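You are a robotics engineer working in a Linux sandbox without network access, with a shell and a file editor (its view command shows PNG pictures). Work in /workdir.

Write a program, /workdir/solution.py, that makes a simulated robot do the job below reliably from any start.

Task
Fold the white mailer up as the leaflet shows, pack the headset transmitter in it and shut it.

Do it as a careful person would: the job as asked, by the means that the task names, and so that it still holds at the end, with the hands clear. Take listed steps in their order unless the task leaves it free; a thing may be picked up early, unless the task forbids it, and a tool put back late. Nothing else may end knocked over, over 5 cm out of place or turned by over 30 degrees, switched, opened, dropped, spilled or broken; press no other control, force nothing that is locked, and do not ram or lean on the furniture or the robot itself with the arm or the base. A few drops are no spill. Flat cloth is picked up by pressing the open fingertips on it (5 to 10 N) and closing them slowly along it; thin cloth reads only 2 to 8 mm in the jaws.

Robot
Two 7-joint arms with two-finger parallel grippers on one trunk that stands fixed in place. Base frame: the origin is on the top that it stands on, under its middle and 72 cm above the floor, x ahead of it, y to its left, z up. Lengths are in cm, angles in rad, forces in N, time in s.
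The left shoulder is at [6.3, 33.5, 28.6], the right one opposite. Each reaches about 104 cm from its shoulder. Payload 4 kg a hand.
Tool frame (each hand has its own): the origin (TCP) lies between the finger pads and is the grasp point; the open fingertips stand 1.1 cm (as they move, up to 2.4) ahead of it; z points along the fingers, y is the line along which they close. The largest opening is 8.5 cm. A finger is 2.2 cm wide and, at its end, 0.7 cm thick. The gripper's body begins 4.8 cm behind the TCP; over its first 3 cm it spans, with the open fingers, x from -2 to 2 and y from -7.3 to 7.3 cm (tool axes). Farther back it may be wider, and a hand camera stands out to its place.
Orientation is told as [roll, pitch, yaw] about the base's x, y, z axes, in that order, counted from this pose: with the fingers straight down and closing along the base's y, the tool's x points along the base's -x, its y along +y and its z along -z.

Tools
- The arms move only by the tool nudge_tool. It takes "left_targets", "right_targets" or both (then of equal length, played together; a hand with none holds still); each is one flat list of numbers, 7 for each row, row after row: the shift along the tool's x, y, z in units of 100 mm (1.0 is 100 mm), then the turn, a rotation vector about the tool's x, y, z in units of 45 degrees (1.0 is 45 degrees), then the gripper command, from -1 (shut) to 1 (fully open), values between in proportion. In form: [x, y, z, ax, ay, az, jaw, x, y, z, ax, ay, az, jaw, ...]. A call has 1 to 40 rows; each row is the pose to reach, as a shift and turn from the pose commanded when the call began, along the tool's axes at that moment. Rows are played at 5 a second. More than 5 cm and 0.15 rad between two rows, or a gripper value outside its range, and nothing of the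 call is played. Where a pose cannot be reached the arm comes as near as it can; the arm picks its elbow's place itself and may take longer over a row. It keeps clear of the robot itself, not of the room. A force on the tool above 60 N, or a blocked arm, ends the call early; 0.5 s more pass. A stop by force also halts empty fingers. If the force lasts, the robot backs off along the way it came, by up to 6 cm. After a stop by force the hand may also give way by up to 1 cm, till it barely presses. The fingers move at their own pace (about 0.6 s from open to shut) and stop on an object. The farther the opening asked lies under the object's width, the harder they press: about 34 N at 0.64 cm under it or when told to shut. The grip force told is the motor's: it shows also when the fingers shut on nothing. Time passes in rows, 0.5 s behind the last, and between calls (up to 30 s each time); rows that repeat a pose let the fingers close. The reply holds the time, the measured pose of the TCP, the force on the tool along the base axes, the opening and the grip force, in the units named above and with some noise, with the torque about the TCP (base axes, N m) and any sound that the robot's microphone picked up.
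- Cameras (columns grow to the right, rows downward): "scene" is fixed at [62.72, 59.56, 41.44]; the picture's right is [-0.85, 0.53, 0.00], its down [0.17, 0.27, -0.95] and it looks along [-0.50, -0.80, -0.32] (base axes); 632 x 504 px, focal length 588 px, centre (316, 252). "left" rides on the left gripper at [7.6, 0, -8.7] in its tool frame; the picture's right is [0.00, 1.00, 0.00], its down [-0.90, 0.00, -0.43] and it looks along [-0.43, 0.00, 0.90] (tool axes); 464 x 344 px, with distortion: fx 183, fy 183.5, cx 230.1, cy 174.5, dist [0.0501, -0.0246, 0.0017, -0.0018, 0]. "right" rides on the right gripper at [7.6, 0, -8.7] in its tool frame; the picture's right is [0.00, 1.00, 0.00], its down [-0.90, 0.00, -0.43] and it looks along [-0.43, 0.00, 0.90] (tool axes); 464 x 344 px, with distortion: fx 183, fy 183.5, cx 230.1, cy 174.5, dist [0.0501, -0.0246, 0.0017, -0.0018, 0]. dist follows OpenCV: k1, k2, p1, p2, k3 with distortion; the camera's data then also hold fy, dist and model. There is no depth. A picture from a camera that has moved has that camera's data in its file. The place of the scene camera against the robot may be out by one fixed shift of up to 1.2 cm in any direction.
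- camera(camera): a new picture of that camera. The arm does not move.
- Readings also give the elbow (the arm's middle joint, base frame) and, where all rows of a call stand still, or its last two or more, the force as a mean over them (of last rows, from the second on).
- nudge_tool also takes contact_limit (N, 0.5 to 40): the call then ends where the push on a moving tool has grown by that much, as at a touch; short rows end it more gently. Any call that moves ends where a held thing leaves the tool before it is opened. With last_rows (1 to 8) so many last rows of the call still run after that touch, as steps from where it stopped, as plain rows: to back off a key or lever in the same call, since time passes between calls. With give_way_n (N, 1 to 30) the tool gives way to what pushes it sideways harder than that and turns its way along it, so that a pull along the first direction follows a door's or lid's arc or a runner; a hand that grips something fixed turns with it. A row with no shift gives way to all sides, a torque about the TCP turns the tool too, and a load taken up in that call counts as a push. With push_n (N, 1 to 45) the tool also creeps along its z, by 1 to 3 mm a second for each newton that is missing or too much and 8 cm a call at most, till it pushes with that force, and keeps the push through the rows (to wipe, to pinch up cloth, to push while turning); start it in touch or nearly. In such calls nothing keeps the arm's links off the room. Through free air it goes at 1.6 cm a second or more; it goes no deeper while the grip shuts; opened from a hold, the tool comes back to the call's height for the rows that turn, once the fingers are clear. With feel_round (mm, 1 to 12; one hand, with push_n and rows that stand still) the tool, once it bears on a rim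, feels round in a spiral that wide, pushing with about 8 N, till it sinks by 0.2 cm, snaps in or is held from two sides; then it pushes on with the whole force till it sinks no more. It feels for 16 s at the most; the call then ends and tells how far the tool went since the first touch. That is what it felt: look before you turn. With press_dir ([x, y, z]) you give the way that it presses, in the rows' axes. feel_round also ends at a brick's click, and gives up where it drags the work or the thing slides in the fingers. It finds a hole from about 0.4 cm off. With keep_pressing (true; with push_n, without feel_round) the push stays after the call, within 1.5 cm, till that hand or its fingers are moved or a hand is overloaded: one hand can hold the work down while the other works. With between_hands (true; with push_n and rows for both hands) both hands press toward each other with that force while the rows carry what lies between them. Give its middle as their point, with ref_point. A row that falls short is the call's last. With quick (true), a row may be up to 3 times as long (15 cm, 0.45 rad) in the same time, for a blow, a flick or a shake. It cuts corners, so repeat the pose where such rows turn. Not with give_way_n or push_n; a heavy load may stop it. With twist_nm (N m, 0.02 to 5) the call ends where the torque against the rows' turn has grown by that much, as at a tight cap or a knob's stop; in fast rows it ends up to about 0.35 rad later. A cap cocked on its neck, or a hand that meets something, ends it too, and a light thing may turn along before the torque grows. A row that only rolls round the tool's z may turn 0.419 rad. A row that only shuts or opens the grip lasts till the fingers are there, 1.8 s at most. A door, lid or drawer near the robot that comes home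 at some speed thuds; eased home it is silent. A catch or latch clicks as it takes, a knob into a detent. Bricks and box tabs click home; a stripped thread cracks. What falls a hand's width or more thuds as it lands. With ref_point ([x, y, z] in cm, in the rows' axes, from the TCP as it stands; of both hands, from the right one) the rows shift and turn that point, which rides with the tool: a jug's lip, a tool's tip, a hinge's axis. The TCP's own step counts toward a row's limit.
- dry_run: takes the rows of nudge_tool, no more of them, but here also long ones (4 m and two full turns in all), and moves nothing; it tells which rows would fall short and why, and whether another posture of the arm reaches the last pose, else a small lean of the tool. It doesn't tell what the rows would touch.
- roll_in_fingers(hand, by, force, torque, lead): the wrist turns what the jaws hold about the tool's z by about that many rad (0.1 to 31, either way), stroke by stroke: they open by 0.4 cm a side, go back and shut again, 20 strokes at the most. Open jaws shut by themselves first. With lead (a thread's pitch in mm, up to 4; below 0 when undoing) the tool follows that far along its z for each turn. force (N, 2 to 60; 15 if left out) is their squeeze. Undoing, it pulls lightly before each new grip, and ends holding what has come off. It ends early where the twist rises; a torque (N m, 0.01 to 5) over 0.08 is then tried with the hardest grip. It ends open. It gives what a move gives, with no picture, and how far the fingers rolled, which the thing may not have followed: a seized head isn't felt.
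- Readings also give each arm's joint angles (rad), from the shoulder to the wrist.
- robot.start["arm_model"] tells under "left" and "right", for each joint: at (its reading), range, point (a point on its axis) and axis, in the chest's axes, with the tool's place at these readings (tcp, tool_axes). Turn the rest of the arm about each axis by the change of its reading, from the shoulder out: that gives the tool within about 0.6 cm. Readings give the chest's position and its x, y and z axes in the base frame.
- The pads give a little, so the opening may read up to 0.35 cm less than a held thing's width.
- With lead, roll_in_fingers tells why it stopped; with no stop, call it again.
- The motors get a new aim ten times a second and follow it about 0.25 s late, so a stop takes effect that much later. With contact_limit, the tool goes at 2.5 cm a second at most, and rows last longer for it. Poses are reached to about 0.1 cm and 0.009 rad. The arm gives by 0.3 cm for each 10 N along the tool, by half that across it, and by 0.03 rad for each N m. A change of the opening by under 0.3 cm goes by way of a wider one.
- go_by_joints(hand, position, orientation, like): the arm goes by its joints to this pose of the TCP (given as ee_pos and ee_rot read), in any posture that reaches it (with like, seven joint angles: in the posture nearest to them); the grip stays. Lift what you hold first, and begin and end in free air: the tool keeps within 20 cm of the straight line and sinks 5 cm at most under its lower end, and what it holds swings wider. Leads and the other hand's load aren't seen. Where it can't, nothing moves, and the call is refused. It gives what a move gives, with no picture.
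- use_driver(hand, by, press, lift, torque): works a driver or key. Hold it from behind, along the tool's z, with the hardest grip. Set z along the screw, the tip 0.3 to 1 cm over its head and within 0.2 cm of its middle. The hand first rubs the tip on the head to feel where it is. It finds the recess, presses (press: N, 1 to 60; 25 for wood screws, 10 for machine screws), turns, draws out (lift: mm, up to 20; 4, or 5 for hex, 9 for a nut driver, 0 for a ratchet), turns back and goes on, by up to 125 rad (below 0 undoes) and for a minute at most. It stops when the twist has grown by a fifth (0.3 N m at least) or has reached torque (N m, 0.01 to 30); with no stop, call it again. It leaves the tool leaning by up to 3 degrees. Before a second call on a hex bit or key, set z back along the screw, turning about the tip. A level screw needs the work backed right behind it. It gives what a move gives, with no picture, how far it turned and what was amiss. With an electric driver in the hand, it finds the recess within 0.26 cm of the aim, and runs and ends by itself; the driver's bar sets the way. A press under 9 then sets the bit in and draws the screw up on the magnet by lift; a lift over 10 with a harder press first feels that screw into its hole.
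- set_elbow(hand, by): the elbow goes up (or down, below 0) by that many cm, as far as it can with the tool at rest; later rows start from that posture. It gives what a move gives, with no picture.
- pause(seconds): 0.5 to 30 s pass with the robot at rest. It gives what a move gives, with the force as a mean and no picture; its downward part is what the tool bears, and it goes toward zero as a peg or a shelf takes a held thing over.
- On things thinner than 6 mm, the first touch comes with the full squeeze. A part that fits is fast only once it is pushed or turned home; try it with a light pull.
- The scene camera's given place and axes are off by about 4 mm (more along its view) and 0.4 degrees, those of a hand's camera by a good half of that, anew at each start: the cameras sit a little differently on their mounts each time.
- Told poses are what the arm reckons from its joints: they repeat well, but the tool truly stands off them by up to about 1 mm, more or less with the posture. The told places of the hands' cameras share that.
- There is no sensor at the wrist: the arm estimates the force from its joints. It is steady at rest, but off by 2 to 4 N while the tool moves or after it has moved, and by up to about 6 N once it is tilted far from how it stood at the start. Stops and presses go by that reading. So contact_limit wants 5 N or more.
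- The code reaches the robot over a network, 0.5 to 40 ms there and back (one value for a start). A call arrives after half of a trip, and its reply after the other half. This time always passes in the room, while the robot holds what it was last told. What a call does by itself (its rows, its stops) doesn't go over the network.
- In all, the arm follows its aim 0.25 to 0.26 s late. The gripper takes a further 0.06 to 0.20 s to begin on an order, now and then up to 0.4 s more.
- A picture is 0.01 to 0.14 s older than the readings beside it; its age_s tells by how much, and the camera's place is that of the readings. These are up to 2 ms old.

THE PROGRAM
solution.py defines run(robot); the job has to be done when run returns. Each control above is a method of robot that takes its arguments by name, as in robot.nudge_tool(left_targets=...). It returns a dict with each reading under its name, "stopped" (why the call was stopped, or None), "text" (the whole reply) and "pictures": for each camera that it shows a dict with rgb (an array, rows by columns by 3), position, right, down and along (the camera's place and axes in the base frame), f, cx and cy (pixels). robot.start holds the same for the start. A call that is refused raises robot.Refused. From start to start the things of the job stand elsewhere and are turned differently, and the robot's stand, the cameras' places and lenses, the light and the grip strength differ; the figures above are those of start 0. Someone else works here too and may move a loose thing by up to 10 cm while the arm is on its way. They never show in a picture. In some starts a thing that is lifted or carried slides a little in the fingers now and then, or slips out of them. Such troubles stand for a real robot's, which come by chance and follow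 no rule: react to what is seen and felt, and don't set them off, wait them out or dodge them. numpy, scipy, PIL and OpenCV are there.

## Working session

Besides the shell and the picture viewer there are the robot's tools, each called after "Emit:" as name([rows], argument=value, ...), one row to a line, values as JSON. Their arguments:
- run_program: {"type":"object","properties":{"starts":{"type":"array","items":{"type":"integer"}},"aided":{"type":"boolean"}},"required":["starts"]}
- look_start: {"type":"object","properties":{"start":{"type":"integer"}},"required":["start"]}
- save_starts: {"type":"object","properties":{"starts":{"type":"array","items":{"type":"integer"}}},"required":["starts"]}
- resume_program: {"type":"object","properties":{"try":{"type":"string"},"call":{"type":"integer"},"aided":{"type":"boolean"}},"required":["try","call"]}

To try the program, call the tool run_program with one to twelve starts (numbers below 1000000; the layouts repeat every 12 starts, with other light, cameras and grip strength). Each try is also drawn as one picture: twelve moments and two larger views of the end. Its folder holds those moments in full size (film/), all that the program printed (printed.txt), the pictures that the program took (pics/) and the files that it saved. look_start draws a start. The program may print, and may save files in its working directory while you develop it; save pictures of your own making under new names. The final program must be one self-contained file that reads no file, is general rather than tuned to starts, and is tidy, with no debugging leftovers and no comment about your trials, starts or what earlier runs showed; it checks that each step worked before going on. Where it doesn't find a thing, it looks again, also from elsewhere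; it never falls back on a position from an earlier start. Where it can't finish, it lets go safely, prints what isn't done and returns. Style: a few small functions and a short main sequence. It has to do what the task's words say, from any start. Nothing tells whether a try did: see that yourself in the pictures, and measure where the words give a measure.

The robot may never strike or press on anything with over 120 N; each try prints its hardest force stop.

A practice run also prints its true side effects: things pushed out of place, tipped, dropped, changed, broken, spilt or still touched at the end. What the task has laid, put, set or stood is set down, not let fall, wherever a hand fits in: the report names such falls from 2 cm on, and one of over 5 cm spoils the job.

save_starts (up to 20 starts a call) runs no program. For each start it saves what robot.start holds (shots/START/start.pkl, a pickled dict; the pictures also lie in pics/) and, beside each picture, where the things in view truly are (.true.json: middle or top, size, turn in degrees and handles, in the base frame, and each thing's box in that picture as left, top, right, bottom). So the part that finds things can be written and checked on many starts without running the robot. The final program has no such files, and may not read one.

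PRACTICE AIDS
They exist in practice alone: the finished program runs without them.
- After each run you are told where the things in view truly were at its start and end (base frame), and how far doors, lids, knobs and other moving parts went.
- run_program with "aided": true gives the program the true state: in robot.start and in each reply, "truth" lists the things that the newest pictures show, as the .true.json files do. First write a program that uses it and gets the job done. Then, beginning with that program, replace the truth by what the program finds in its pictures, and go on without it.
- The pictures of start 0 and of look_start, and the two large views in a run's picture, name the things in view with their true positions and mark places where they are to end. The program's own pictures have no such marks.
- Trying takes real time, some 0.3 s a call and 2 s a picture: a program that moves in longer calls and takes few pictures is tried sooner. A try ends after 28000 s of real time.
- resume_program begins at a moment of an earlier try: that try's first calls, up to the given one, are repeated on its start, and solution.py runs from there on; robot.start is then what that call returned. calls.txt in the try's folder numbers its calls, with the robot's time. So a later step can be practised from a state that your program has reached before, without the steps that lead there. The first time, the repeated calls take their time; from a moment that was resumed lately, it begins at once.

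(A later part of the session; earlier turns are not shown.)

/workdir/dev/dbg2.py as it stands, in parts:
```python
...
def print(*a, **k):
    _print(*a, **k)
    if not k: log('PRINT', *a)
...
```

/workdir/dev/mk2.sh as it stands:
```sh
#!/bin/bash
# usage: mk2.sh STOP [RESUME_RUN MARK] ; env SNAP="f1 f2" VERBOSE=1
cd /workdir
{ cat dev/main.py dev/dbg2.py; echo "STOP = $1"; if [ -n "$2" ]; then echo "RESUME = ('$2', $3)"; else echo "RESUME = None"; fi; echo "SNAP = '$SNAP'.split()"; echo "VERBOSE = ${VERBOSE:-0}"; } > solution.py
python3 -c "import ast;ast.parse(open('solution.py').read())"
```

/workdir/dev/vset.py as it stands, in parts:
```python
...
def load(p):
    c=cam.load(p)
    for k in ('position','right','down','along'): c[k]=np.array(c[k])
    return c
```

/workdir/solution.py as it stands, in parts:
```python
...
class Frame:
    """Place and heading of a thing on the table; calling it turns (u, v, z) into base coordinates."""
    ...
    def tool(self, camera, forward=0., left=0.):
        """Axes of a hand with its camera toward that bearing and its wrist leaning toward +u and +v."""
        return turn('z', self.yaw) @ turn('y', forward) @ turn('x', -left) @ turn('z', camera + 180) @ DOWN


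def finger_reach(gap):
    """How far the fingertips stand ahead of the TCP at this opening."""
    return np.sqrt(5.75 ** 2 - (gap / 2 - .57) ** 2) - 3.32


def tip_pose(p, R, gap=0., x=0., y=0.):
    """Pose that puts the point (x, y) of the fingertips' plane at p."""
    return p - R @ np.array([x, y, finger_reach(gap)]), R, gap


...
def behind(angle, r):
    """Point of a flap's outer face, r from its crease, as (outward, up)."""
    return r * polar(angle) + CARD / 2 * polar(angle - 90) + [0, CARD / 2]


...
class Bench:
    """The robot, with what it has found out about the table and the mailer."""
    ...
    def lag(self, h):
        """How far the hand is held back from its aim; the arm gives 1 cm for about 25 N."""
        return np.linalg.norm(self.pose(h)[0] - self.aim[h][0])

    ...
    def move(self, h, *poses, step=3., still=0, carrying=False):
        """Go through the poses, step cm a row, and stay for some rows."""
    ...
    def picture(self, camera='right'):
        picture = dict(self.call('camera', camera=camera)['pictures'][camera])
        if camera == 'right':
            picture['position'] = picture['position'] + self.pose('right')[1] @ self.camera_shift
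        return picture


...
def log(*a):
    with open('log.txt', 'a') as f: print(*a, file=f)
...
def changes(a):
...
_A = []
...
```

```bash
cd /workdir && for s in 14 21 18; do echo "##### $s"; awk '/=== mark 5/,/=== mark 7/' runs/030_start$s/log.txt | cut -c1-210 | head -75; done
```

```text
##### 14
=== mark 5 fold the right side call 76 t 167.7 shift [0.12 0.17 0.  ] 17:25:46
[77] go_by_joints | 
[79] see FLAPS 31.25 10.92 2.4 q=0.69 err 0.19 0.02 0.2 | 
[81] slide_to_edge:354 r lag[0.08 0.03 0.29] F9 g8.54 q4=1.62 | 
[82] slide_to_edge:355 r lag[0.34 0.03 0.29] F8 g8.54 q4=1.72 | BW=87 M=[28.3,10.6,0.2]/89/0
[85] see FLAPS 28.39 10.59 -1.0 q=0.69 err 0.13 0.01 0.1 | 
[86] slide_to_edge:353 r lag[ 0.04 -0.02 -0.03] F2 g8.50 q4=1.71 | BW=86
[87] slide_to_edge:354 r lag[ 0.  -0.   0.3] F10 g8.54 q4=1.72 | 
[88] slide_to_edge:355 r lag[0.02 0.14 0.31] F9 g8.54 q4=1.68 | BW=85 M=[30.7,10.6,0.2]/91/0
[89] slide_to_edge:357 r lag[-0.02 -0.02  0.  ] F1 g8.50 q4=1.64 | M=[30.7,10.6,0.2]/90/0
[91] see FLAPS 30.89 10.59 0.6 q=0.70 err 0.21 0.03 0.1 | 
[93] slide_to_edge:354 r lag[0.09 0.04 0.31] F9 g8.54 q4=1.65 | 
[94] slide_to_edge:355 r lag[0.4  0.1  0.33] F9 g8.54 q4=1.70 | M=[28.4,10.6,0.2]/89/0
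[95] slide_to_edge:357 r lag[-0.   -0.   -0.02] F1 g8.50 q4=1.66 | M=[28.3,10.6,0.2]/89/0
[97] see FLAPS 28.46 10.61 -0.6 q=0.72 err 0.12 0.03 0.0 | 
[99] slide_to_edge:354 r lag[0.05 0.05 0.31] F10 g8.54 q4=1.71 | 
[100] slide_to_edge:355 r lag[-0.08  0.2   0.3 ] F9 g8.54 q4=1.68 | BW=84 M=[30.5,10.6,0.2]/91/0
[103] see FLAPS 30.64 10.61 0.6 q=0.72 err 0.16 0.03 -0.0 | 
[106] press:182 l lag[-0.02  0.08  0.91] F30 g0.00 q4=2.25 | 
[107] fold_ear:442 r lag[-0.17  0.02  0.03] F2 g0.00 q4=2.15 | LBE=-20
[108] fold_ear:443 r lag[-0.08  0.01  0.06] F3 g0.00 q4=1.78 | BW=83 LBE=161
[109] pause | M=[30.5,10.5,0.2]/91/0 RBE=-20
[110] fold_ear:446 r lag[-0.04 -0.05  0.04] F2 g0.00 q4=1.95 | LBE=93
[113] fold_ear:443 r lag[-0.04 -0.02  0.04] F3 g0.00 q4=1.80 | FW=81 LFE=164
[114] pause | 
[115] fold_ear:446 r lag[-0.13 -0.05  0.07] F1 g0.00 q4=1.96 | LFE=95
[118] square_wall:455 r lag[-0.04 -0.01  0.03] F1 g0.00 q4=1.62 | BW=90 LBE=92
[121] square_wall:455 r lag[ 0.05 -0.01  0.36] F7 g0.00 q4=1.77 | FW=93 LFE=96 M=[30.5,10.5,0.1]/91/0
[122] square_wall:456 r lag[-0.06 -0.04  0.04] F1 g0.00 q4=1.74 | FW=90 LFE=95 M=[30.5,10.5,0.2]/91/0
[124] roll_flap:470 r lag[ 0.01 -0.04  0.12] F4 g5.26 q4=1.64 | LIW=13 LOW=91 LWT=42 M=[30.4,10.5,0.2]/90/0
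[125] roll_flap:474 r lag[-0.08 -0.1   0.1 ] F2 g4.37 q4=1.69 | LIW=10 LWT=78
[126] roll_flap:474 r lag[ 0.03 -0.07  0.12] F5 g4.10 q4=1.72 | LIW=11 LWT=99
[127] roll_flap:474 r lag[ 0.06 -0.02  0.29] F7 g3.51 q4=1.77 | LFE=94 LIW=33
[128] roll_flap:474 r lag[ 0.03 -0.07  0.19] F6 g2.81 q4=1.77 | LIW=50
[129] roll_flap:474 r lag[-0.01  0.02  0.07] F4 g2.26 q4=1.79 | LBE=91 LFE=93 LIW=58 LOW=90
[130] roll_flap:474 r lag[-0.08  0.05  0.02] F4 g1.91 q4=1.81 | LBE=89 LFE=89 LIW=75 LOW=89 LWT=88
[131] roll_flap:474 r lag[-0.05 -0.18  0.13] F4 g0.94 q4=1.81 | LBE=90 LFE=90 LIW=110 LOW=90 LWT=70
[133] seat_tabs:484 r lag[-0.05 -0.13  0.32] F10 g0.94 q4=1.80 | M=[30.4,10.5,0.1]/90/0
[134] seat_tabs:486 r lag[-0.08 -0.15  0.34] F1 g0.97 q4=1.80 | LIW=103 LWT=77 M=[30.4,10.5,0.2]/90/0
   ! heard: click, click
[135] seat_tabs:487 r lag[-0.01 -0.12  1.19] F27 g0.97 q4=1.80 | LIW=101 LWT=80 M=[30.4,10.5,0.1]/90/0
[136] seat_tabs:491 r lag[-0.01 -0.13  1.18] F3 g2.57 q4=1.80 | LBE=89 LFE=89 LIW=99 M=[30.4,10.5,0.2]/90/0
[137] seat_tabs:495 r lag[-0.05 -0.02  0.07] F1 g0.00 q4=1.79 | LBE=90
[138] seat_tabs:496 r lag[-0.04  0.09  0.98] F22 g0.00 q4=1.80 | LFE=90 LIW=87 LWT=94 M=[30.4,10.5,0.1]/90/0
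[139] seat_tabs:497 r lag[-0.07 -0.05  0.07] F1 g0.00 q4=1.77 | LBE=89 LFE=89 LOW=89 LWT=92 M=[30.4,10.5,0.2]/90/0
[140] fold_side:520 l lag[-0.01  0.05 -0.12] F2 g0.00 q4=2.17 | M=[30.5,10.8,0.2]/90/0
   done | 
=== mark 6 fold the left side call 144 t 292.3 shift [0.12 0.17 0.  ] 17:31:17
[146] see HALF_BOX 30.68 11.15 0.4 q=0.81 err 0.14 0.31 -0.1 | 
[148] pinch:189 r lag[ 0.12 -0.02  0.02] F2 g0.97 q4=1.76 | LFE=90 LIW=88 LOW=90 LWT=93 M=[30.4,11.1,0.2]/91/0
[149] fold_ear:442 l lag[-0.14 -0.   -0.04] F2 g0.00 q4=2.26 | M=[30.5,11.1,0.2]/91/0
[150] fold_ear:443 l lag[-0.05  0.07  0.02] F1 g0.00 q4=2.17 | LFE=89 M=[30.5,11.2,0.2]/91/0 RBE=160
[151] pause | 
[152] fold_ear:446 l lag[-0.1  -0.04  0.05] F1 g0.00 q4=2.06 | RBE=93
[155] fold_ear:443 l lag[-0.07  0.01  0.09] F3 g0.00 q4=2.20 | M=[30.6,11.2,0.2]/90/0 RFE=172
[156] pause | 
[157] fold_ear:446 l lag[-0.07 -0.02 -0.04] F1 g0.00 q4=2.26 | M=[30.5,11.2,0.2]/90/0 RFE=100
[160] roll_flap:470 l lag[0.33 0.1  0.23] F9 g5.54 q4=2.06 | LIW=87 M=[28.8,10.6,0.3]/100/2 RBE=92 RIW=13 ROW=91 RWT=18
[161] roll_flap:474 l lag[ 0.45 -0.02  0.42] F12 g4.95 q4=2.14 | M=[28.5,10.6,0.2]/101/1 RIW=12 ROW=83 RWT=43
[162] roll_flap:474 l lag[0.64 0.1  1.19] F29 g4.64 q4=2.16 | M=[28.4,10.5,0.2]/101/0 RIW=-41 ROW=82 RWT=98
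[163] roll_flap:474 l lag[0.6  0.7  2.14] F55 g4.52 q4=2.18 | LIW=88 RIW=-64 ROW=72 RWT=132
   ! stop stopped in row 2 (left hand): the force on the tool passed its limit at 61 N (the readings are from after the 
[164] roll_flap:474 l lag[0. 0. 0.] F8 g4.02 q4=2.18 | LFE=90 M=[28.3,10.4,0.2]/100/0 RIW=-26 ROW=64 RWT=119
PRINT Could not fold the left side: stopped in row 2 (left hand): the force on the tool passed its limit at 61 N (the readings are from after the stop); the commanded pose is now the measured one
[165] let_go:197 l lag[ 0.04 -0.06  0.13] F5 g5.26 q4=2.18 | M=[29.3,10.8,0.2]/93/0 RBE=94 RIW=-12 ROW=68 RWT=112
[166] let_go:198 l lag[-0.21 -0.07 -0.2 ] F2 g5.03 q4=2.10 | M=[29.5,11.0,0.2]/92/0 RIW=-23 ROW=46 RWT=74
[167] back_off:757 l lag[-0.21  0.01 -0.24] F1 g5.03 q4=1.87 | RBE=93
[168] travel:169 l lag[-0.12 -0.12 -0.37] F2 g5.03 q4=1.59 | 
[169] let_go:197 r lag[0.16 0.04 0.02] F0 g3.55 q4=1.75 | LFE=89 LOW=89 LWT=91 ROW=45
[173] see HALF_BOX 29.83 10.91 0.1 q=0.47 err 0.32 -0.09 -1.7 | 
[175] see HALF_BOX 29.80 10.90 0.3 q=0.44 err 0.29 -0.10 -1.5 | 
[177] see HALF_BOX 29.63 10.74 2.1 q=0.48 err 0.14 -0.26 0.3 | 
[179] see HALF_BOX 29.83 -4.04 -1.2 q=0.25 err 0.34 -15.04 -3.0 | 
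PRINT Could not fold the left side: the mailer was not found
[188] see HALF_BOX 29.61 10.64 2.3 q=0.50 err 0.10 -0.36 0.6 | 
##### 21
=== mark 5 fold the right side call 82 t 177.3 shift [-0.19  0.28  0.  ] 17:26:34
[83] go_by_joints | 
[85] see FLAPS 29.45 10.25 1.6 q=0.78 err 0.13 0.03 0.5 | 
[88] press:182 l lag[-0.01  0.08  0.91] F28 g0.00 q4=2.30 | 
[90] fold_ear:443 r lag[ 0.    0.03 -0.  ] F3 g0.00 q4=1.81 | BW=84 LBE=160
[91] pause | LBE=159
[92] fold_ear:446 r lag[-0.06 -0.01 -0.03] F2 g0.00 q4=1.98 | LBE=92
[95] fold_ear:443 r lag[-0.07 -0.01 -0.01] F4 g0.00 q4=1.84 | FW=82 LFE=165
[96] pause | FW=81
[97] fold_ear:446 r lag[-0.06 -0.02 -0.04] F1 g0.00 q4=2.00 | LFE=96
[100] square_wall:455 r lag[-0.  0.  0.] F3 g0.00 q4=1.66 | BW=90
[103] square_wall:455 r lag[0.07 0.07 0.37] F8 g0.00 q4=1.80 | FW=93 LFE=98
[104] square_wall:456 r lag[-0.02 -0.08 -0.01] F2 g0.00 q4=1.77 | FW=90 LFE=96
[106] roll_flap:470 r lag[-0.05 -0.    0.05] F4 g5.21 q4=1.67 | LIW=12 LOW=91 LWT=44
[107] roll_flap:474 r lag[-0.    0.01  0.09] F4 g4.38 q4=1.73 | LIW=10 LWT=78
[108] roll_flap:474 r lag[ 0.01 -0.04  0.11] F4 g4.09 q4=1.76 | LIW=11 LOW=90 LWT=99
[109] roll_flap:474 r lag[-0.   -0.06  0.07] F2 g3.64 q4=1.80 | LBE=91 LFE=93 LIW=36 LOW=89 LWT=98
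   ! stop stopped in row 2 (right hand): the held thing left the tool; the commanded pose is now the measured one
[111] roll_flap:474 l lag[-0.06  0.01  0.92] F28 g0.00 q4=2.30 | LIW=50 M=[29.2,10.1,0.2]/91/0
[112] roll_flap:474 r lag[ 0.07 -0.17  0.32] F6 g2.73 q4=1.81 | LIW=51 LOW=90 LWT=99
[113] roll_flap:474 r lag[ 0.05 -0.02  0.15] F3 g2.27 q4=1.82 | LIW=58 LWT=98
[114] roll_flap:474 r lag[-0.01  0.11  0.02] F4 g2.03 q4=1.83 | LBE=89 LFE=89 LIW=68 LOW=89 LWT=93
[115] roll_flap:474 r lag[ 0.01 -0.02  0.16] F1 g1.44 q4=1.84 | LIW=97 LWT=74
[116] roll_flap:474 r lag[ 0.01 -0.07 -0.01] F3 g1.29 q4=1.84 | LBE=90 LFE=90 LIW=102 LOW=90 LWT=71
[117] roll_flap:477 r lag[ 0.01 -0.16  0.05] F3 g0.94 q4=1.83 | LIW=109
[118] seat_tabs:484 r lag[ 0.01 -0.16  0.45] F8 g0.94 q4=1.83 | M=[29.2,10.1,0.1]/91/0
[119] seat_tabs:486 r lag[ 0.02 -0.18  0.48] F1 g0.94 q4=1.83 | LIW=101 LWT=79 M=[29.2,10.1,0.2]/91/0
   ! stop stopped in row 7 (right hand): the held thing left the tool; the commanded pose is now the measured one
   ! heard: click, click
[121] seat_tabs:487 l lag[-0.05 -0.01  0.89] F27 g0.00 q4=2.30 | LIW=98 LWT=82
[123] seat_tabs:491 r lag[ 0.1  -0.18  0.22] F1 g2.62 q4=1.84 | LBE=89 LFE=89 LIW=97
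[124] seat_tabs:495 r lag[ 0.03 -0.05  0.1 ] F1 g0.00 q4=1.82 | RFE=-25
[125] seat_tabs:496 r lag[-0.    0.07  0.98] F20 g0.00 q4=1.84 | LBE=90 LFE=90 LIW=87 LWT=94 M=[29.2,10.1,0.1]/91/0
[126] seat_tabs:497 r lag[ 0.02 -0.04  0.16] F2 g0.00 q4=1.80 | LBE=89 LFE=89 LOW=89 LWT=92 M=[29.2,10.1,0.2]/91/0
[127] fold_side:520 l lag[-0.01 -0.05 -0.1 ] F4 g0.00 q4=2.22 | M=[29.3,10.4,0.2]/91/0
   done | 
=== mark 6 fold the left side call 131 t 274.0 shift [-0.19  0.28  0.  ] 17:30:44
[133] see HALF_BOX 29.38 10.70 1.4 q=0.79 err 0.12 0.33 0.3 | 
[135] pinch:189 r lag[ 0.07  0.03 -0.03] F1 g0.94 q4=1.80 | LBE=90 LFE=90 LIW=88 LOW=90 M=[29.2,10.8,0.2]/92/0
[136] fold_ear:442 l lag[-0.14  0.09 -0.1 ] F5 g0.00 q4=2.32 | M=[29.2,10.7,0.2]/92/0 RBE=-22 RIW=0
[137] fold_ear:443 l lag[-0.02  0.06 -0.12] F3 g0.00 q4=2.21 | M=[29.2,10.8,0.2]/92/0 RBE=160
[138] pause | LBE=89 LFE=89
[139] fold_ear:446 l lag[ 0.02 -0.01 -0.07] F2 g0.00 q4=2.12 | RBE=92
[142] fold_ear:443 l lag[-0.04  0.02 -0.11] F3 g0.00 q4=2.24 | LBE=90 LFE=90 M=[29.4,10.8,0.2]/91/0 RFE=172
[143] pause | LBE=89 LFE=89
[144] fold_ear:446 l lag[ 0.01  0.07 -0.04] F3 g0.00 q4=2.30 | M=[29.3,10.8,0.2]/91/0 RFE=100
[147] roll_flap:470 l lag[0.24 0.06 0.1 ] F5 g5.53 q4=2.10 | M=[27.4,10.2,0.3]/102/2 RIW=13 ROW=91 RWT=20
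[148] roll_flap:474 l lag[0.34 0.02 0.18] F6 g5.08 q4=2.17 | M=[27.2,10.1,0.2]/103/1 RIW=12 ROW=88 RWT=40
[149] roll_flap:474 l lag[0.54 0.09 1.01] F24 g5.00 q4=2.19 | M=[27.1,10.0,0.2]/103/0 RIW=11 ROW=91 RWT=41
   ! stop stopped in row 3 (left hand): the held thing left the tool; the commanded pose is now the measured one
[151] roll_flap:474 r lag[-0.27 -0.1  -0.14] F7 g1.40 q4=1.79 | BW=89 M=[27.1,9.9,0.2]/103/0 ROW=85 RWT=62
[152] roll_flap:474 l lag[0.38 0.05 0.11] F9 g5.98 q4=2.26 | M=[27.0,9.8,0.2]/104/0 ROW=84 RWT=65
[153] roll_flap:474 l lag[ 0.33 -0.01  0.16] F10 g6.12 q4=2.28 | ROW=80 RWT=73
[154] roll_flap:474 l lag[ 0.26 -0.07  0.06] F6 g6.12 q4=2.28 | RIW=10 ROW=77 RWT=76
[155] roll_flap:474 l lag[ 0.17 -0.02 -0.08] F5 g6.09 q4=2.29 | ROW=72 RWT=80
[156] roll_flap:474 l lag[ 0.12  0.04 -0.14] F4 g5.98 q4=2.29 | ROW=69 RWT=82
[157] roll_flap:474 l lag[ 0.1   0.06 -0.13] F3 g5.95 q4=2.29 | M=[27.0,9.8,0.2]/105/0 RIW=9 ROW=70
[158] roll_flap:477 l lag[ 0.08  0.09 -0.04] F4 g5.92 q4=2.29 | ROW=69 RWT=81
[159] roll_flap:477 l lag[ 0.09  0.1  -0.04] F4 g5.92 q4=2.29 | RIW=8 RWT=82
[162] roll_flap:477 l lag[ 0.06  0.13 -0.05] F6 g5.88 q4=2.29 | M=[27.0,9.7,0.2]/105/0 ROW=68 RWT=83
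PRINT Could not fold the left side: the side flap did not roll right over
[163] let_go:197 l lag[0.28 0.16 0.23] F3 g7.49 q4=2.29 | RIW=5 ROW=78 RWT=80
[164] let_go:198 l lag[-0.12  0.2  -0.2 ] F3 g7.03 q4=2.22 | LBE=90 LFE=90 M=[27.0,9.8,0.7]/106/3 RIW=0 ROW=90 RWT=39
[165] back_off:757 l lag[-0.28  0.06 -0.23] F3 g6.96 q4=1.95 | LBE=89 LFE=89 M=[29.1,10.8,0.3]/90/1 lid=1
[166] travel:169 l lag[-0.22  0.1  -0.12] F4 g6.96 q4=1.60 | M=[29.1,10.8,0.3]/91/1 ROW=50
[167] let_go:197 r lag[ 0.15 -0.02  0.01] F2 g3.57 q4=1.80 | LOW=89 LWT=91 M=[29.1,10.8,0.2]/91/0
[169] back_off:757 r lag[ 0.12 -0.11  0.07] F1 g3.57 q4=1.50 | RIW=-1 RWT=38
[171] see HALF_BOX 29.21 10.70 0.3 q=0.49 err 0.13 -0.07 -0.3 | 
[173] see HALF_BOX 28.42 -3.68 -5.3 q=0.26 err -0.66 -14.45 -6.0 | 
[175] see HALF_BOX 28.34 -3.66 -5.4 q=0.24 err -0.74 -14.44 -6.1 | 
[177] see HALF_BOX 16.43 3.51 -1.0 q=0.30 err -12.64 -7.26 -1.6 | 
PRINT Could not fold the left side: the mailer was not found
[186] see HALF_BOX 29.22 10.68 0.3 q=0.51 err 0.14 -0.09 -0.3 | 
[188] see HALF_BOX 29.13 10.59 1.0 q=0.43 err 0.05 -0.18 0.3 | 
[190] see HALF_BOX 28.39 -3.69 -5.5 q=0.26 err -0.69 -14.47 -6.2 | 
##### 18
=== mark 5 fold the right side call 82 t 176.0 shift [0.06 0.22 0.  ] 17:26:02
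[83] go_by_joints | 
[85] see FLAPS 29.32 10.48 0.3 q=0.84 err 0.06 -0.12 -0.2 | 
[88] press:182 l lag[0.01 0.13 0.92] F30 g0.00 q4=2.29 | 
[90] fold_ear:443 r lag[-0.04  0.07 -0.01] F3 g0.00 q4=1.83 | BW=84 LBE=161
[91] pause | BW=83 LBE=160 M=[29.2,10.6,0.2]/90/0
[92] fold_ear:446 r lag[ 0.04  0.04 -0.04] F3 g0.00 q4=2.00 | LBE=92
[95] fold_ear:443 r lag[ 0.    0.08 -0.04] F2 g0.00 q4=1.84 | FW=82 LFE=166
[96] pause | FW=81 LFE=165
[97] fold_ear:446 r lag[-0.06  0.07  0.04] F2 g0.00 q4=2.00 | LFE=96 M=[29.2,10.5,0.2]/90/0
[100] square_wall:455 r lag[-0.04  0.03 -0.02] F3 g0.00 q4=1.67 | BW=92
[101] square_wall:456 r lag[0.02 0.   0.03] F2 g0.00 q4=1.65 | BW=90
[103] square_wall:455 r lag[0.1  0.13 0.3 ] F7 g0.00 q4=1.80 | FW=93 LFE=100
[104] square_wall:456 r lag[0.02 0.03 0.12] F1 g0.00 q4=1.77 | FW=90 LFE=96
[106] roll_flap:470 r lag[-0.04 -0.03  0.11] F3 g5.21 q4=1.69 | LIW=12 LOW=91 LWT=42
[107] roll_flap:474 r lag[-0.01  0.07  0.04] F2 g4.41 q4=1.73 | LIW=10 LWT=78
[108] roll_flap:474 r lag[0.01 0.04 0.09] F2 g4.12 q4=1.77 | LFE=95 LWT=98
[109] roll_flap:474 r lag[ 0.04 -0.01  0.11] F4 g3.55 q4=1.81 | LBE=93 LIW=34 LWT=99
   ! stop stopped in row 2 (right hand): the held thing left the tool; the commanded pose is now the measured one
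[111] roll_flap:474 l lag[-0.03  0.05  0.9 ] F32 g0.00 q4=2.28 | LBE=92 LFE=94 LIW=48 LOW=90
[112] roll_flap:474 r lag[ 0.04 -0.07  0.19] F4 g2.89 q4=1.81 | LIW=49
[113] roll_flap:474 r lag[ 0.03 -0.05  0.03] F3 g2.24 q4=1.82 | LBE=90 LFE=92 LIW=59 LWT=98
[114] roll_flap:474 r lag[ 0.02  0.12 -0.1 ] F3 g2.07 q4=1.84 | LBE=89 LFE=89 LIW=66 LOW=89 LWT=95
[115] roll_flap:474 r lag[-0.01 -0.03  0.07] F3 g1.44 q4=1.84 | BW=89 LIW=97 LWT=74 M=[29.2,10.4,0.2]/90/0
[116] roll_flap:474 r lag[-0.01 -0.12 -0.09] F6 g1.12 q4=1.84 | LBE=90 LFE=90 LIW=107 LOW=90 LWT=69
[117] seat_tabs:484 r lag[-0.01 -0.13  0.31] F8 g1.08 q4=1.84 | LIW=108 M=[29.2,10.4,0.1]/90/0
[118] seat_tabs:486 r lag[-0.01 -0.22  0.35] F4 g0.97 q4=1.84 | LIW=101 LWT=80 M=[29.2,10.4,0.2]/90/0
   ! heard: click, click
[119] seat_tabs:487 r lag[ 0.09 -0.18  0.2 ] F8 g0.97 q4=1.84 | LIW=96 LWT=84
[120] seat_tabs:491 r lag[ 0.09 -0.21  0.2 ] F1 g2.64 q4=1.84 | LBE=89 LFE=89 LIW=95
[122] seat_tabs:496 r lag[0.05 0.23 0.81] F15 g0.00 q4=1.84 | LBE=90 LFE=90 LIW=88 LWT=92 M=[29.2,10.4,0.1]/90/0
[123] seat_tabs:497 r lag[ 0.03  0.01 -0.02] F1 g0.00 q4=1.80 | LBE=89 LFE=89 LIW=87 LOW=89 M=[29.2,10.4,0.2]/90/0
[124] fold_side:520 l lag[ 0.03  0.01 -0.14] F2 g0.00 q4=2.21 | M=[29.3,10.7,0.2]/90/0
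   done | 
=== mark 6 fold the left side call 128 t 268.0 shift [0.06 0.22 0.  ] 17:30:08
[130] see HALF_BOX 29.32 10.54 -0.4 q=0.88 err 0.04 -0.16 -0.4 | 
[132] pinch:189 r lag[ 0.04 -0.09  0.02] F2 g0.97 q4=1.81 | LIW=88 LOW=90 M=[29.4,10.6,0.2]/90/0
[133] fold_ear:442 l lag[-0.08  0.06 -0.17] F3 g0.00 q4=2.29 | RLW=-1
[134] fold_ear:443 l lag[-0.    0.01 -0.15] F2 g0.00 q4=2.20 | M=[29.3,10.6,0.2]/90/0 RBE=165
[135] pause | 
[136] fold_ear:446 l lag[ 0.02  0.04 -0.07] F4 g0.00 q4=2.09 | M=[29.4,10.6,0.2]/90/0 RBE=95
[139] fold_ear:443 l lag[-0.04  0.03 -0.12] F1 g0.00 q4=2.23 | RFE=168
[140] pause | M=[29.4,10.6,0.2]/89/0
[141] fold_ear:446 l lag[-0.03  0.05 -0.1 ] F2 g0.00 q4=2.29 | M=[29.4,10.6,0.2]/90/0 RFE=97
[144] roll_flap:470 l lag[-0.01  0.07  0.01] F5 g5.32 q4=2.09 | LFE=90 M=[29.3,10.6,0.2]/90/0 RIW=12 ROW=91 RWT=42
[145] roll_flap:474 l lag[-0.02  0.06 -0.02] F3 g4.45 q4=2.17 | LFE=89 RIW=10 RWT=79
[146] roll_flap:474 l lag[-0.05  0.04 -0.02] F3 g4.12 q4=2.22 | RIW=13 RWT=99
[147] roll_flap:474 l lag[-0.    0.03 -0.01] F4 g3.55 q4=2.26 | M=[29.4,10.7,0.2]/90/0 RFE=96 RIW=36
[148] roll_flap:474 l lag[ 0.    0.01 -0.  ] F4 g2.83 q4=2.28 | LFE=90 M=[29.4,10.6,0.2]/90/0 RFE=95 RIW=51
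[149] roll_flap:474 l lag[-0.03  0.05 -0.02] F2 g2.24 q4=2.28 | M=[29.3,10.6,0.2]/90/0 RBE=91 RFE=91 RIW=61 ROW=89 RWT=98
[150] roll_flap:474 l lag[-0.02  0.02 -0.05] F3 g1.92 q4=2.28 | M=[29.4,10.7,0.2]/90/1 RBE=89 RFE=89 RIW=77 RWT=87
[151] roll_flap:474 l lag[-0.04 -0.01 -0.06] F3 g1.48 q4=2.29 | M=[29.3,10.7,0.3]/90/1 RIW=96 RWT=75
[152] roll_flap:474 l lag[-0.03  0.07 -0.15] F2 g0.97 q4=2.28 | M=[29.3,10.6,0.4]/90/1 RBE=90 RFE=90 RIW=109 ROW=90 RWT=71
[153] seat_tabs:484 l lag[-0.01  0.13 -0.05] F1 g0.97 q4=2.29 | M=[29.4,10.6,0.2]/90/0
[154] seat_tabs:486 l lag[-0.06  0.11 -0.07] F1 g0.97 q4=2.29 | M=[29.3,10.6,0.2]/90/0 RIW=101 RWT=79
   ! heard: click, click
[155] seat_tabs:487 l lag[0.   0.08 0.51] F16 g0.97 q4=2.29 | RWT=80
[156] seat_tabs:491 l lag[0.02 0.13 0.5 ] F2 g2.56 q4=2.29 | LFE=89 M=[29.4,10.7,0.2]/90/0 RBE=89 RIW=99
[158] seat_tabs:496 l lag[-0.06 -0.08  0.97] F28 g0.00 q4=2.29 | RBE=90 RIW=86 RWT=94
[159] seat_tabs:497 l lag[-0.08  0.03 -0.14] F1 g0.00 q4=2.24 | RBE=89 RFE=89 ROW=89 RWT=93
[162] let_go:197 r lag[ 0.01 -0.07  0.  ] F2 g3.55 q4=1.81 | LOW=89 LWT=91
   done | 
=== mark 7 fold the left wing call 164 t 337.6 shift [0.06 0.22 0.  ] 17:33:28
```

```bash
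cd /workdir; ls start0/pics; cat dev/fake.py
```

```text
000_left.json
000_left.png
000_right.json
000_right.png
000_scene.json
000_scene.png
"""kinematic dry run: wrist distance, hand-hand clearance, row limits"""
import sys, pickle
exec(open('/workdir/dev/main.py').read())
edge=float(sys.argv[1]); T=Frame(*map(float,sys.argv[2:5])) if len(sys.argv)>2 else Frame(23.2,-35.9,133)
st=pickle.load(open('/workdir/shots/0/start.pkl','rb'))
class R:
    start=st; Refused=KeyError
rec={}; TIME=[0]
FINE=np.r_[BALLS,[[0,0,0,1.3],[0,2.8,-3,2],[0,-2.8,-3,2],[0,0,-7,3.8],[0,0,-13,4.6],[0,0,-24,4.6]]]
def where():
    f=sys._getframe(2)
    while f.f_code.co_name in('move','shift','travel','press','pinch','let_go','park_left'): f=f.f_back
    return '%s:%d'%(f.f_code.co_name,f.f_lineno)
def move(s,h,*poses,step=3.,still=0,carrying=False):
    path=s.path(h,poses+poses[-1:]*still,step); TIME[0]+=len(path)/5+.5; w=(cur,where(),h)
    o='left' if h=='right' else 'right'; po,Ro,_=s.aim[o]; co=po+FINE[:,:3]@Ro.T
    for p,Q,g in path:
        c=p+FINE[:,:3]@Q.T
        hh=(np.linalg.norm(c[:,None]-co[None],axis=2)-FINE[:,3][:,None]-FINE[:,3][None]).min()
        mast=min(min(np.linalg.norm(c[i]-[-.2*z,0,z])-1.8-FINE[i,3] for z in range(0,80,3)) for i in range(len(c)))
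        v=np.array([np.linalg.norm(p-31*Q[:,2]-SHOULDER[h]),hh,mast,3.05-abs(posture(h,p,Q)[6]),(c[:,1]-FINE[:,3]).min()+47.5])
        rec[w]=np.minimum(rec.get(w,v),v)
    s.aim[h]=path[-1]
Bench.move=move
def call(s,n,**k):
    TIME[0]+=k.get('seconds',3 if n=='go_by_joints' else 0); s.clicks+=1
    if n=='go_by_joints': print('   swing',cur,k['hand'],np.round(k['position'],1),np.round(k['like'],1)); s.now[k['hand']+'_joint angles']=k['like']
    return {'stopped':None}
Bench.call=call; Bench.picture=lambda s,c=None:None
Bench.pose=lambda s,h,p0=Bench.pose:(s.aim[h][:2] if hasattr(s,'aim') else p0(s,h))
expect=lambda *a:None; shows=lambda *a:0
P=[0]
def packed(a,b): return False
def match(p,t,shape,guess,spans):
    if shape is TABLE_CORNER: return Frame(edge,-47.5,0),1
    if shape is TRANSMITTER: return (T if spans[0]>20 else guess),1
    if shape is BLANK and a.box.x==edge-12: return Frame(17.4,-9.5,5),1
    return Frame(a.box.x,a.box.y,-1 if shape is BLANK else a.box.yaw),1
a=Bench(R)
for k,s in enumerate(STEPS):
    cur=k; s[1](a,*s[2:]); print(k,s[0],round(TIME[0]))
np.set_printoptions(precision=1,suppress=True)
print('wrist hands mast q7 wall')
for w,v in rec.items():
    if (v<[26,1.5,3,.5,2]).any(): print(w,v)
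```

```bash
cd /workdir && sed -n 140,150p runs/030_start21/calls.txt | cut -c1-160; cat > dev/x5.py <<'EOF'

def run(robot):
    a = Bench.__new__(Bench)
    _N[0], d, now = pickle.load(open('/workdir/runs/030_start21/mark6.pkl', 'rb'))
    a.__dict__.update(d, robot=robot, now={**now, **robot.start}); a.box = box = Frame(29.38, 10.70, 1.4); _A[:] = [a]; _N[0] = 145
    p, R, g = tip_pose(box(2.2, -7.95, 2.6), box.tool(0, 6), 4.)
    a.aim['right'] = (p + R[:, 2] * (finger_reach(4.) - finger_reach(0)), R, 0.)
    a.aim['left'] = tip_pose(box(0, 13.5, 9), box.tool(0, 8, 10))
    log('lags', a.lag('left'), a.lag('right'))
    side, h = 1, 'left'
    def finger(u, v, z, lean, gap=5.2):
        return tip_pose(box(u, side * v, z), box.tool(0, lean), gap, x=1.1, y=side * gap / 2)
    def lift(angle):
        v, z = behind(angle, 4.)
        return finger(5.4, 9.5 + v, z - 2.9, 45)
    a.move(h, finger(9.5, 13.4, 5, 45), finger(8, 13.4, -3.6, 45), lift(-10))
    for P in ([*map(lift, (0, 15, 30))], [lift(45)], [lift(60)], [lift(80)], [finger(5, 10.9, 6, 42)], [finger(4.5, 10.73, 7.13, 38)], [finger(4, 10.57, 8.27, 34)], [finger(3.5, 10.4, 9.4, 30)],
           [finger(3.2, 8.9, 9.5, 25)], [finger(3, 7.45, 9, 20)], [finger(2.5, 5.5, 7.6, 15)]):
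        a.move(h, *P, step=.9); a.picture('scene'); a.picture('left'); log('   F', a.now['left_contact_force'], changes(a))
EOF
VERBOSE=1 dev/mk2.sh 7; cat dev/x5.py >> solution.py; tail -5 runs/030_start21/calls.txt | cut -c1-100
```

```text
140 294.8 s nudge_tool
141 296.9 s nudge_tool
142 301.2 s nudge_tool
143 305.8 s pause
144 307.7 s nudge_tool
145 309.0 s nudge_tool
146 311.3 s nudge_tool
147 318.4 s nudge_tool
148 320.4 s nudge_tool
149 321.6 s nudge_tool
150 323.0 s nudge_tool
195 379.4 s nudge_tool
196 380.7 s nudge_tool
197 381.8 s nudge_tool
198 382.8 s nudge_tool
199 383.5 s nudge_tool
```

Emit:
resume_program(try="030_start21", call=145, aided=true)

```text
start 21: the program ran to its end; ended at 325 s after 34 calls; force stops 0; side effects: mailer left side is still touched; mailer left inner is still touched; mailer right inner is still touched; picture: runs/031_start21/film.png
truly, at the start (base frame, cm): white mailer middle [21.0, -10.4, 0.2], turned 100.0 degrees; headset transmitter middle [17.7, -35.4, 1.2], turned -111.0 degrees; white mailer inside top [20.6, -10.5, 0.3], turned 100.0 degrees; white mailer left inner wall middle [24.0, -26.7, 0.2], turned to 0.0 degrees (shut 90.0, open 0.0); white mailer left wall top middle [23.5, -24.0, 0.2], turned to 0.0 degrees (shut 90.0, open 0.0); white mailer left outer wall middle [23.0, -21.1, 0.2], turned to -0.0 degrees (shut 90.0, open 0.0); white mailer left front ear middle [30.4, -19.1, 0.2], turned to -0.0 degrees (shut 90.0, open 0.0); white mailer left back ear middle [15.3, -21.9, 0.2], turned to 0.0 degrees (shut 90.0, open 0.0); white mailer front wall middle [28.7, -9.0, 0.2], turned to 0.0 degrees (shut 90.0, open 0.0); white mailer left lid wing middle [7.4, -22.1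, 0.2], turned to 0.0 degrees (shut 90.0, open 0.0); white mailer right front ear middle [26.7, 1.1, 0.2], turned to -0.0 degrees (shut 90.0, open 0.0); white mailer back wall middle [13.3, -11.8, 0.2], turned to -0.0 degrees (shut 90.0, open 0.0); white mailer right outer wall middle [19.1, 0.3, 0.2], turned to -0.0 degrees (shut 90.0, open 0.0); white mailer right wall top middle [18.5, 3.2, 0.2], turned to 0.0 degrees (shut 90.0, open 0.0); white mailer right inner wall middle [18.0, 5.9, 0.2], turned to 0.0 degrees (shut 90.0, open 0.0); white mailer lid middle [5.8, -13.2, 0.2], turned to -0.0 degrees (shut 90.0, open 0.0)
truly, at the end (base frame, cm): white mailer middle [27.4, 10.1, 0.3], turned 102.0 degrees; headset transmitter middle [17.7, -35.4, 1.2], turned -111.0 degrees; white mailer inside top [27.0, 10.0, 0.4], turned 102.0 degrees; white mailer left front ear middle [32.0, 2.9, 2.7], turned to 89.4 degrees (shut 90.0, open 0.0); white mailer left wall top middle [29.0, 2.2, 5.3], turned to 92.5 degrees (shut 90.0, open 0.0); white mailer left outer wall middle [29.1, 1.9, 2.8], turned to 89.5 degrees (shut 90.0, open 0.0); white mailer left inner wall middle [29.0, 2.5, 2.8], turned to 88.1 degrees (shut 90.0, open 0.0); white mailer right inner wall middle [25.8, 16.6, 8.1], turned to 13.1 degrees (shut 90.0, open 0.0); white mailer right wall top middle [25.5, 18.0, 5.7], turned to 18.5 degrees (shut 90.0, open 0.0); white mailer right front ear middle [28.6, 18.1, 2.7], turned to 99.8 degrees (shut 90.0, open 0.0); white mailer front wall middle [32.5, 11.2, 2.9], turned to 89.7 degrees (shut 90.0, open 0.0); white mailer right outer wall middle [25.5, 18.2, 2.8], turned to 90.6 degrees (shut 90.0, open 0.0); white mailer left lid wing middle [23.9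, 0.0, 10.4], turned to 0.3 degrees (shut 90.0, open 0.0); white mailer right lid wing middle [20.0, 17.7, 10.4], turned to 0.2 degrees (shut 90.0, open 0.0); white mailer right back ear middle [22.7, 17.1, 2.6], turned to 91.9 degrees (shut 90.0, open 0.0); white mailer back wall middle [22.2, 8.9, 2.7], turned to 89.5 degrees (shut 90.0, open 0.0)
truly, parts that move: white mailer left inner wall turns from 90 (shut) to 0 (open) degrees: 0 at the start, 0 to 108.9 on the way, 88.1 at the end; white mailer left wall top turns from 90 (shut) to 0 (open) degrees: 0 at the start, 0 to 98.8 on the way, 92.5 at the end; white mailer left outer wall turns from 90 (shut) to 0 (open) degrees: -0 at the start, -0 to 90.6 on the way, 89.5 at the end; white mailer left front ear turns from 90 (shut) to 0 (open) degrees: -0 at the start, -49.8 to 165.4 on the way, 89.4 at the end; white mailer left back ear turns from 90 (shut) to 0 (open) degrees: 0 at the start, -46.2 to 159.8 on the way, 89.4 at the end; white mailer front wall turns from 90 (shut) to 0 (open) degrees: 0 at the start, 0 to 152.1 on the way, 89.7 at the end; white mailer left lid wing turns from 90 (shut) to 0 (open) degrees: 0 at the start, 0 to 0.3 on the way, 0.3 at the end; white mailer right front ear turns from 90 (shut) to 0 (open) degrees: -0 at the start, -49.8 to 172 on the way, 99.8 at the end
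```

```bash
cd /workdir; cut -c1-200 runs/031_start21/log.txt; ls runs/031_start21/pics | head -40
```

```text
lags 0.070476919468493 0.11564470778930143
[146]  l lag[-0.09  0.09 -0.09] F4 g5.28 q4=1.59 | BW=90 FW=90 LBE=89 LFE=89 LIW=88 LOW=90 LWT=92 M=[29.3,10.8,0.2]/91/0 RFE=100 RWT=-1 T=[17.7,-35.4,1.2]/-111/0
[147]  l lag[ 0.03  0.11 -0.06] F6 g5.25 q4=1.61 | LBE=90 LFE=90 M=[29.1,10.8,0.5]/92/2 RBE=92 ROW=12
   F [-2.8, 3.8, -3.9] 
[150]  l lag[ 0.05  0.15 -0.09] F7 g5.21 q4=1.60 | M=[29.1,10.7,0.6]/92/2 ROW=22
   F [-2.1, 4.3, -5.4] 
[153]  l lag[ 0.04  0.15 -0.09] F8 g5.25 q4=1.60 | M=[29.0,10.7,0.5]/92/2 ROW=37
   F [-3.7, 5.1, -5.3] 
[156]  l lag[ 0.02  0.16 -0.03] F10 g5.35 q4=1.59 | ROW=56
   F [-2.7, 8.0, -5.0] ROW=57
[159]  l lag[ 0.05  0.09 -0.03] F5 g5.25 q4=1.67 | M=[29.0,10.8,0.5]/93/2 RIW=2 ROW=74 RWT=3
   F [-1.3, 3.2, -3.8] 
[162]  l lag[ 0.09  0.08 -0.1 ] F4 g5.25 q4=1.74 | M=[28.7,10.7,0.6]/94/2 ROW=76
   F [-2.4, 2.2, -2.9] 
[165]  l lag[ 0.06  0.04 -0.12] F3 g5.25 q4=1.81 | M=[28.5,10.6,0.6]/96/3 RIW=3 ROW=78 RWT=4
   F [-0.5, 2.4, -1.8] 
[168]  l lag[ 0.01  0.09 -0.05] F4 g5.25 q4=1.88 | M=[28.3,10.6,0.7]/98/3 ROW=79
   F [-0.3, 2.0, -3.4] 
[171]  l lag[ 0.12  0.14 -0.05] F5 g5.28 q4=1.95 | M=[28.0,10.5,0.6]/99/3 ROW=87
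   F [0.2, 4.0, -3.1] 
[174]  l lag[0.14 0.1  0.04] F5 g5.39 q4=2.02 | M=[27.8,10.3,0.5]/100/2 RIW=6 ROW=90 RWT=7
   F [1.0, 4.6, -0.7] 
[177]  l lag[0.18 0.06 0.1 ] F4 g5.53 q4=2.10 | LBE=89 LFE=89 M=[27.4,10.1,0.3]/102/1 RIW=13 ROW=91 RWT=18
   F [3.3, 2.4, 0.2] 
179_scene.json
179_scene.png
180_left.json
180_left.png
182_scene.json
182_scene.png
183_left.json
183_left.png
185_scene.json
185_scene.png
186_left.json
186_left.png
188_scene.json
188_scene.png
189_left.json
189_left.png
191_scene.json
191_scene.png
192_left.json
192_left.png
194_scene.json
194_scene.png
195_left.json
195_left.png
197_scene.json
197_scene.png
198_left.json
198_left.png
200_scene.json
200_scene.png
201_left.json
201_left.png
203_scene.json
203_scene.png
204_left.json
204_left.png
206_scene.json
206_scene.png
207_left.json
207_left.png
```

```bash
cd /workdir && python3 - <<'EOF'
import cv2, numpy as np, glob
fs=sorted(glob.glob('runs/031_start21/pics/*_scene.png'))
print(len(fs))
ims=[cv2.resize(cv2.imread(f)[190:400,250:500],None,fx=1.6,fy=1.6,interpolation=cv2.INTER_CUBIC) for f in fs]
ims+= [np.zeros_like(ims[0])]*(12-len(ims))
cv2.imwrite('/tmp/a.png',np.vstack([np.hstack(ims[i:i+4]) for i in (0,4,8)]))
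EOF
```

```text
11
```

View /tmp/a.png

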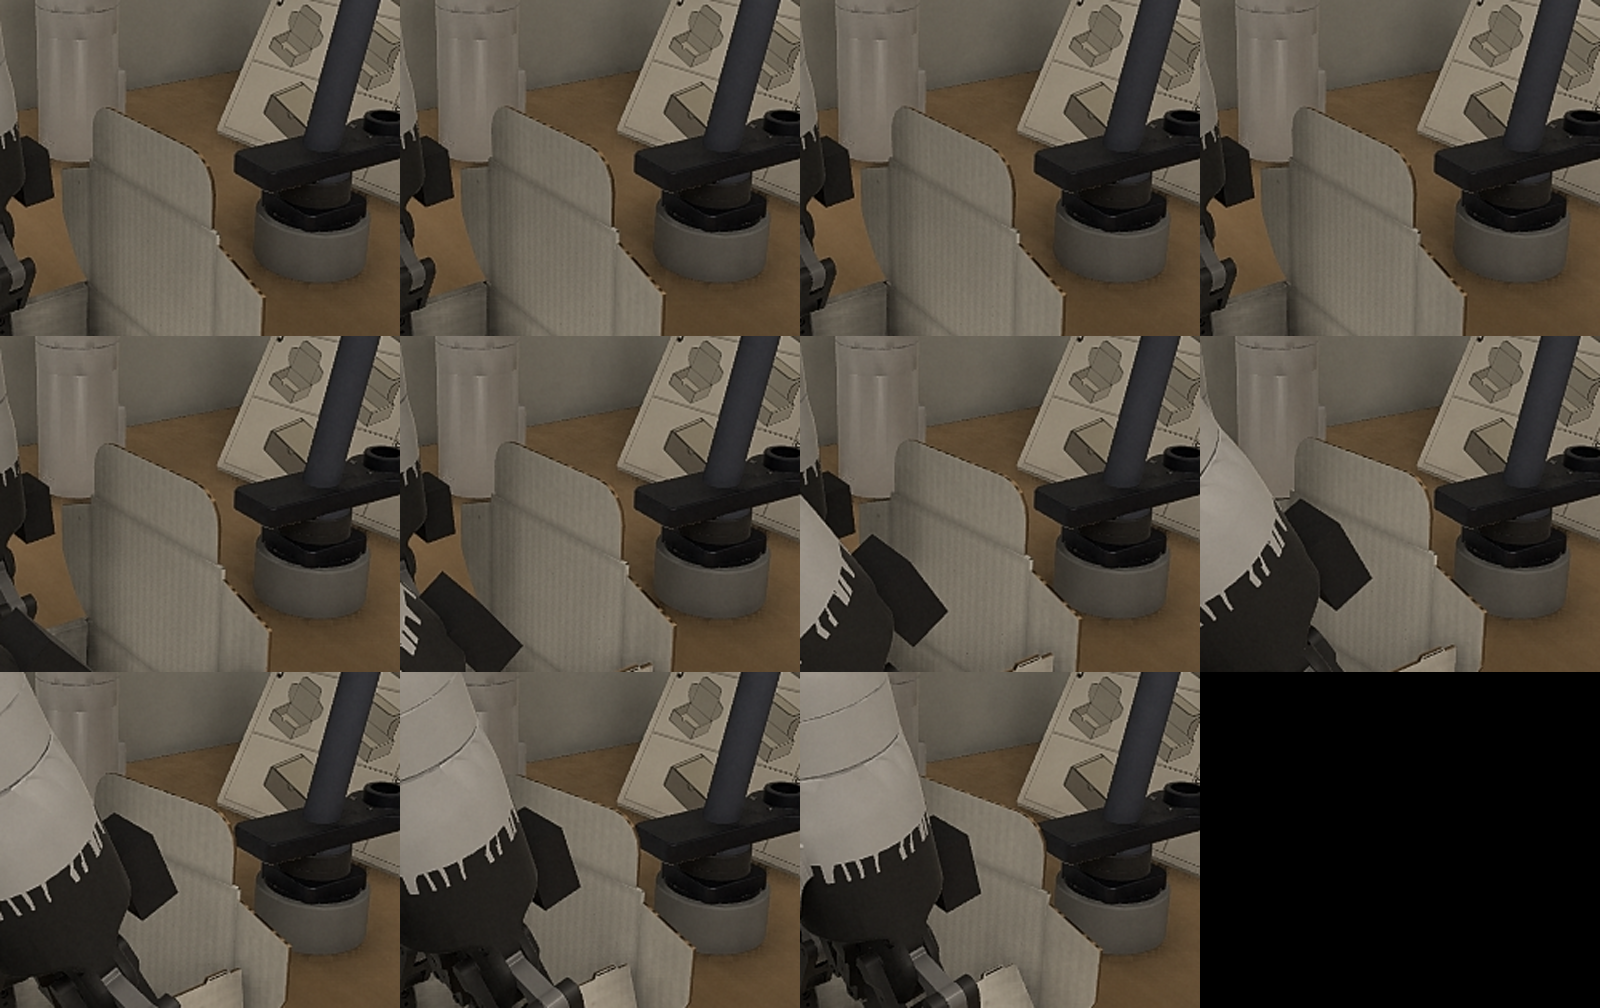

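```bash
cd /workdir && python3 - <<'EOF'
import cv2, numpy as np, glob
fs=sorted(glob.glob('runs/031_start21/pics/*_scene.png'))
ls=sorted(glob.glob('runs/031_start21/pics/*_left.png'))
idx=(3,5,7,10)
g=lambda im:np.uint8(255*(im/255.)**.65)
a=[g(cv2.resize(cv2.imread(fs[i])[314:504,220:440],None,fx=2,fy=2,interpolation=cv2.INTER_CUBIC)) for i in idx]
b=[g(cv2.resize(cv2.imread(ls[i])[110:300,140:360],None,fx=2,fy=2,interpolation=cv2.INTER_CUBIC)) for i in idx]
cv2.imwrite('/tmp/a.png',np.vstack([np.hstack(a),np.hstack(b)]))
EOF
```

```text
(no output)
```

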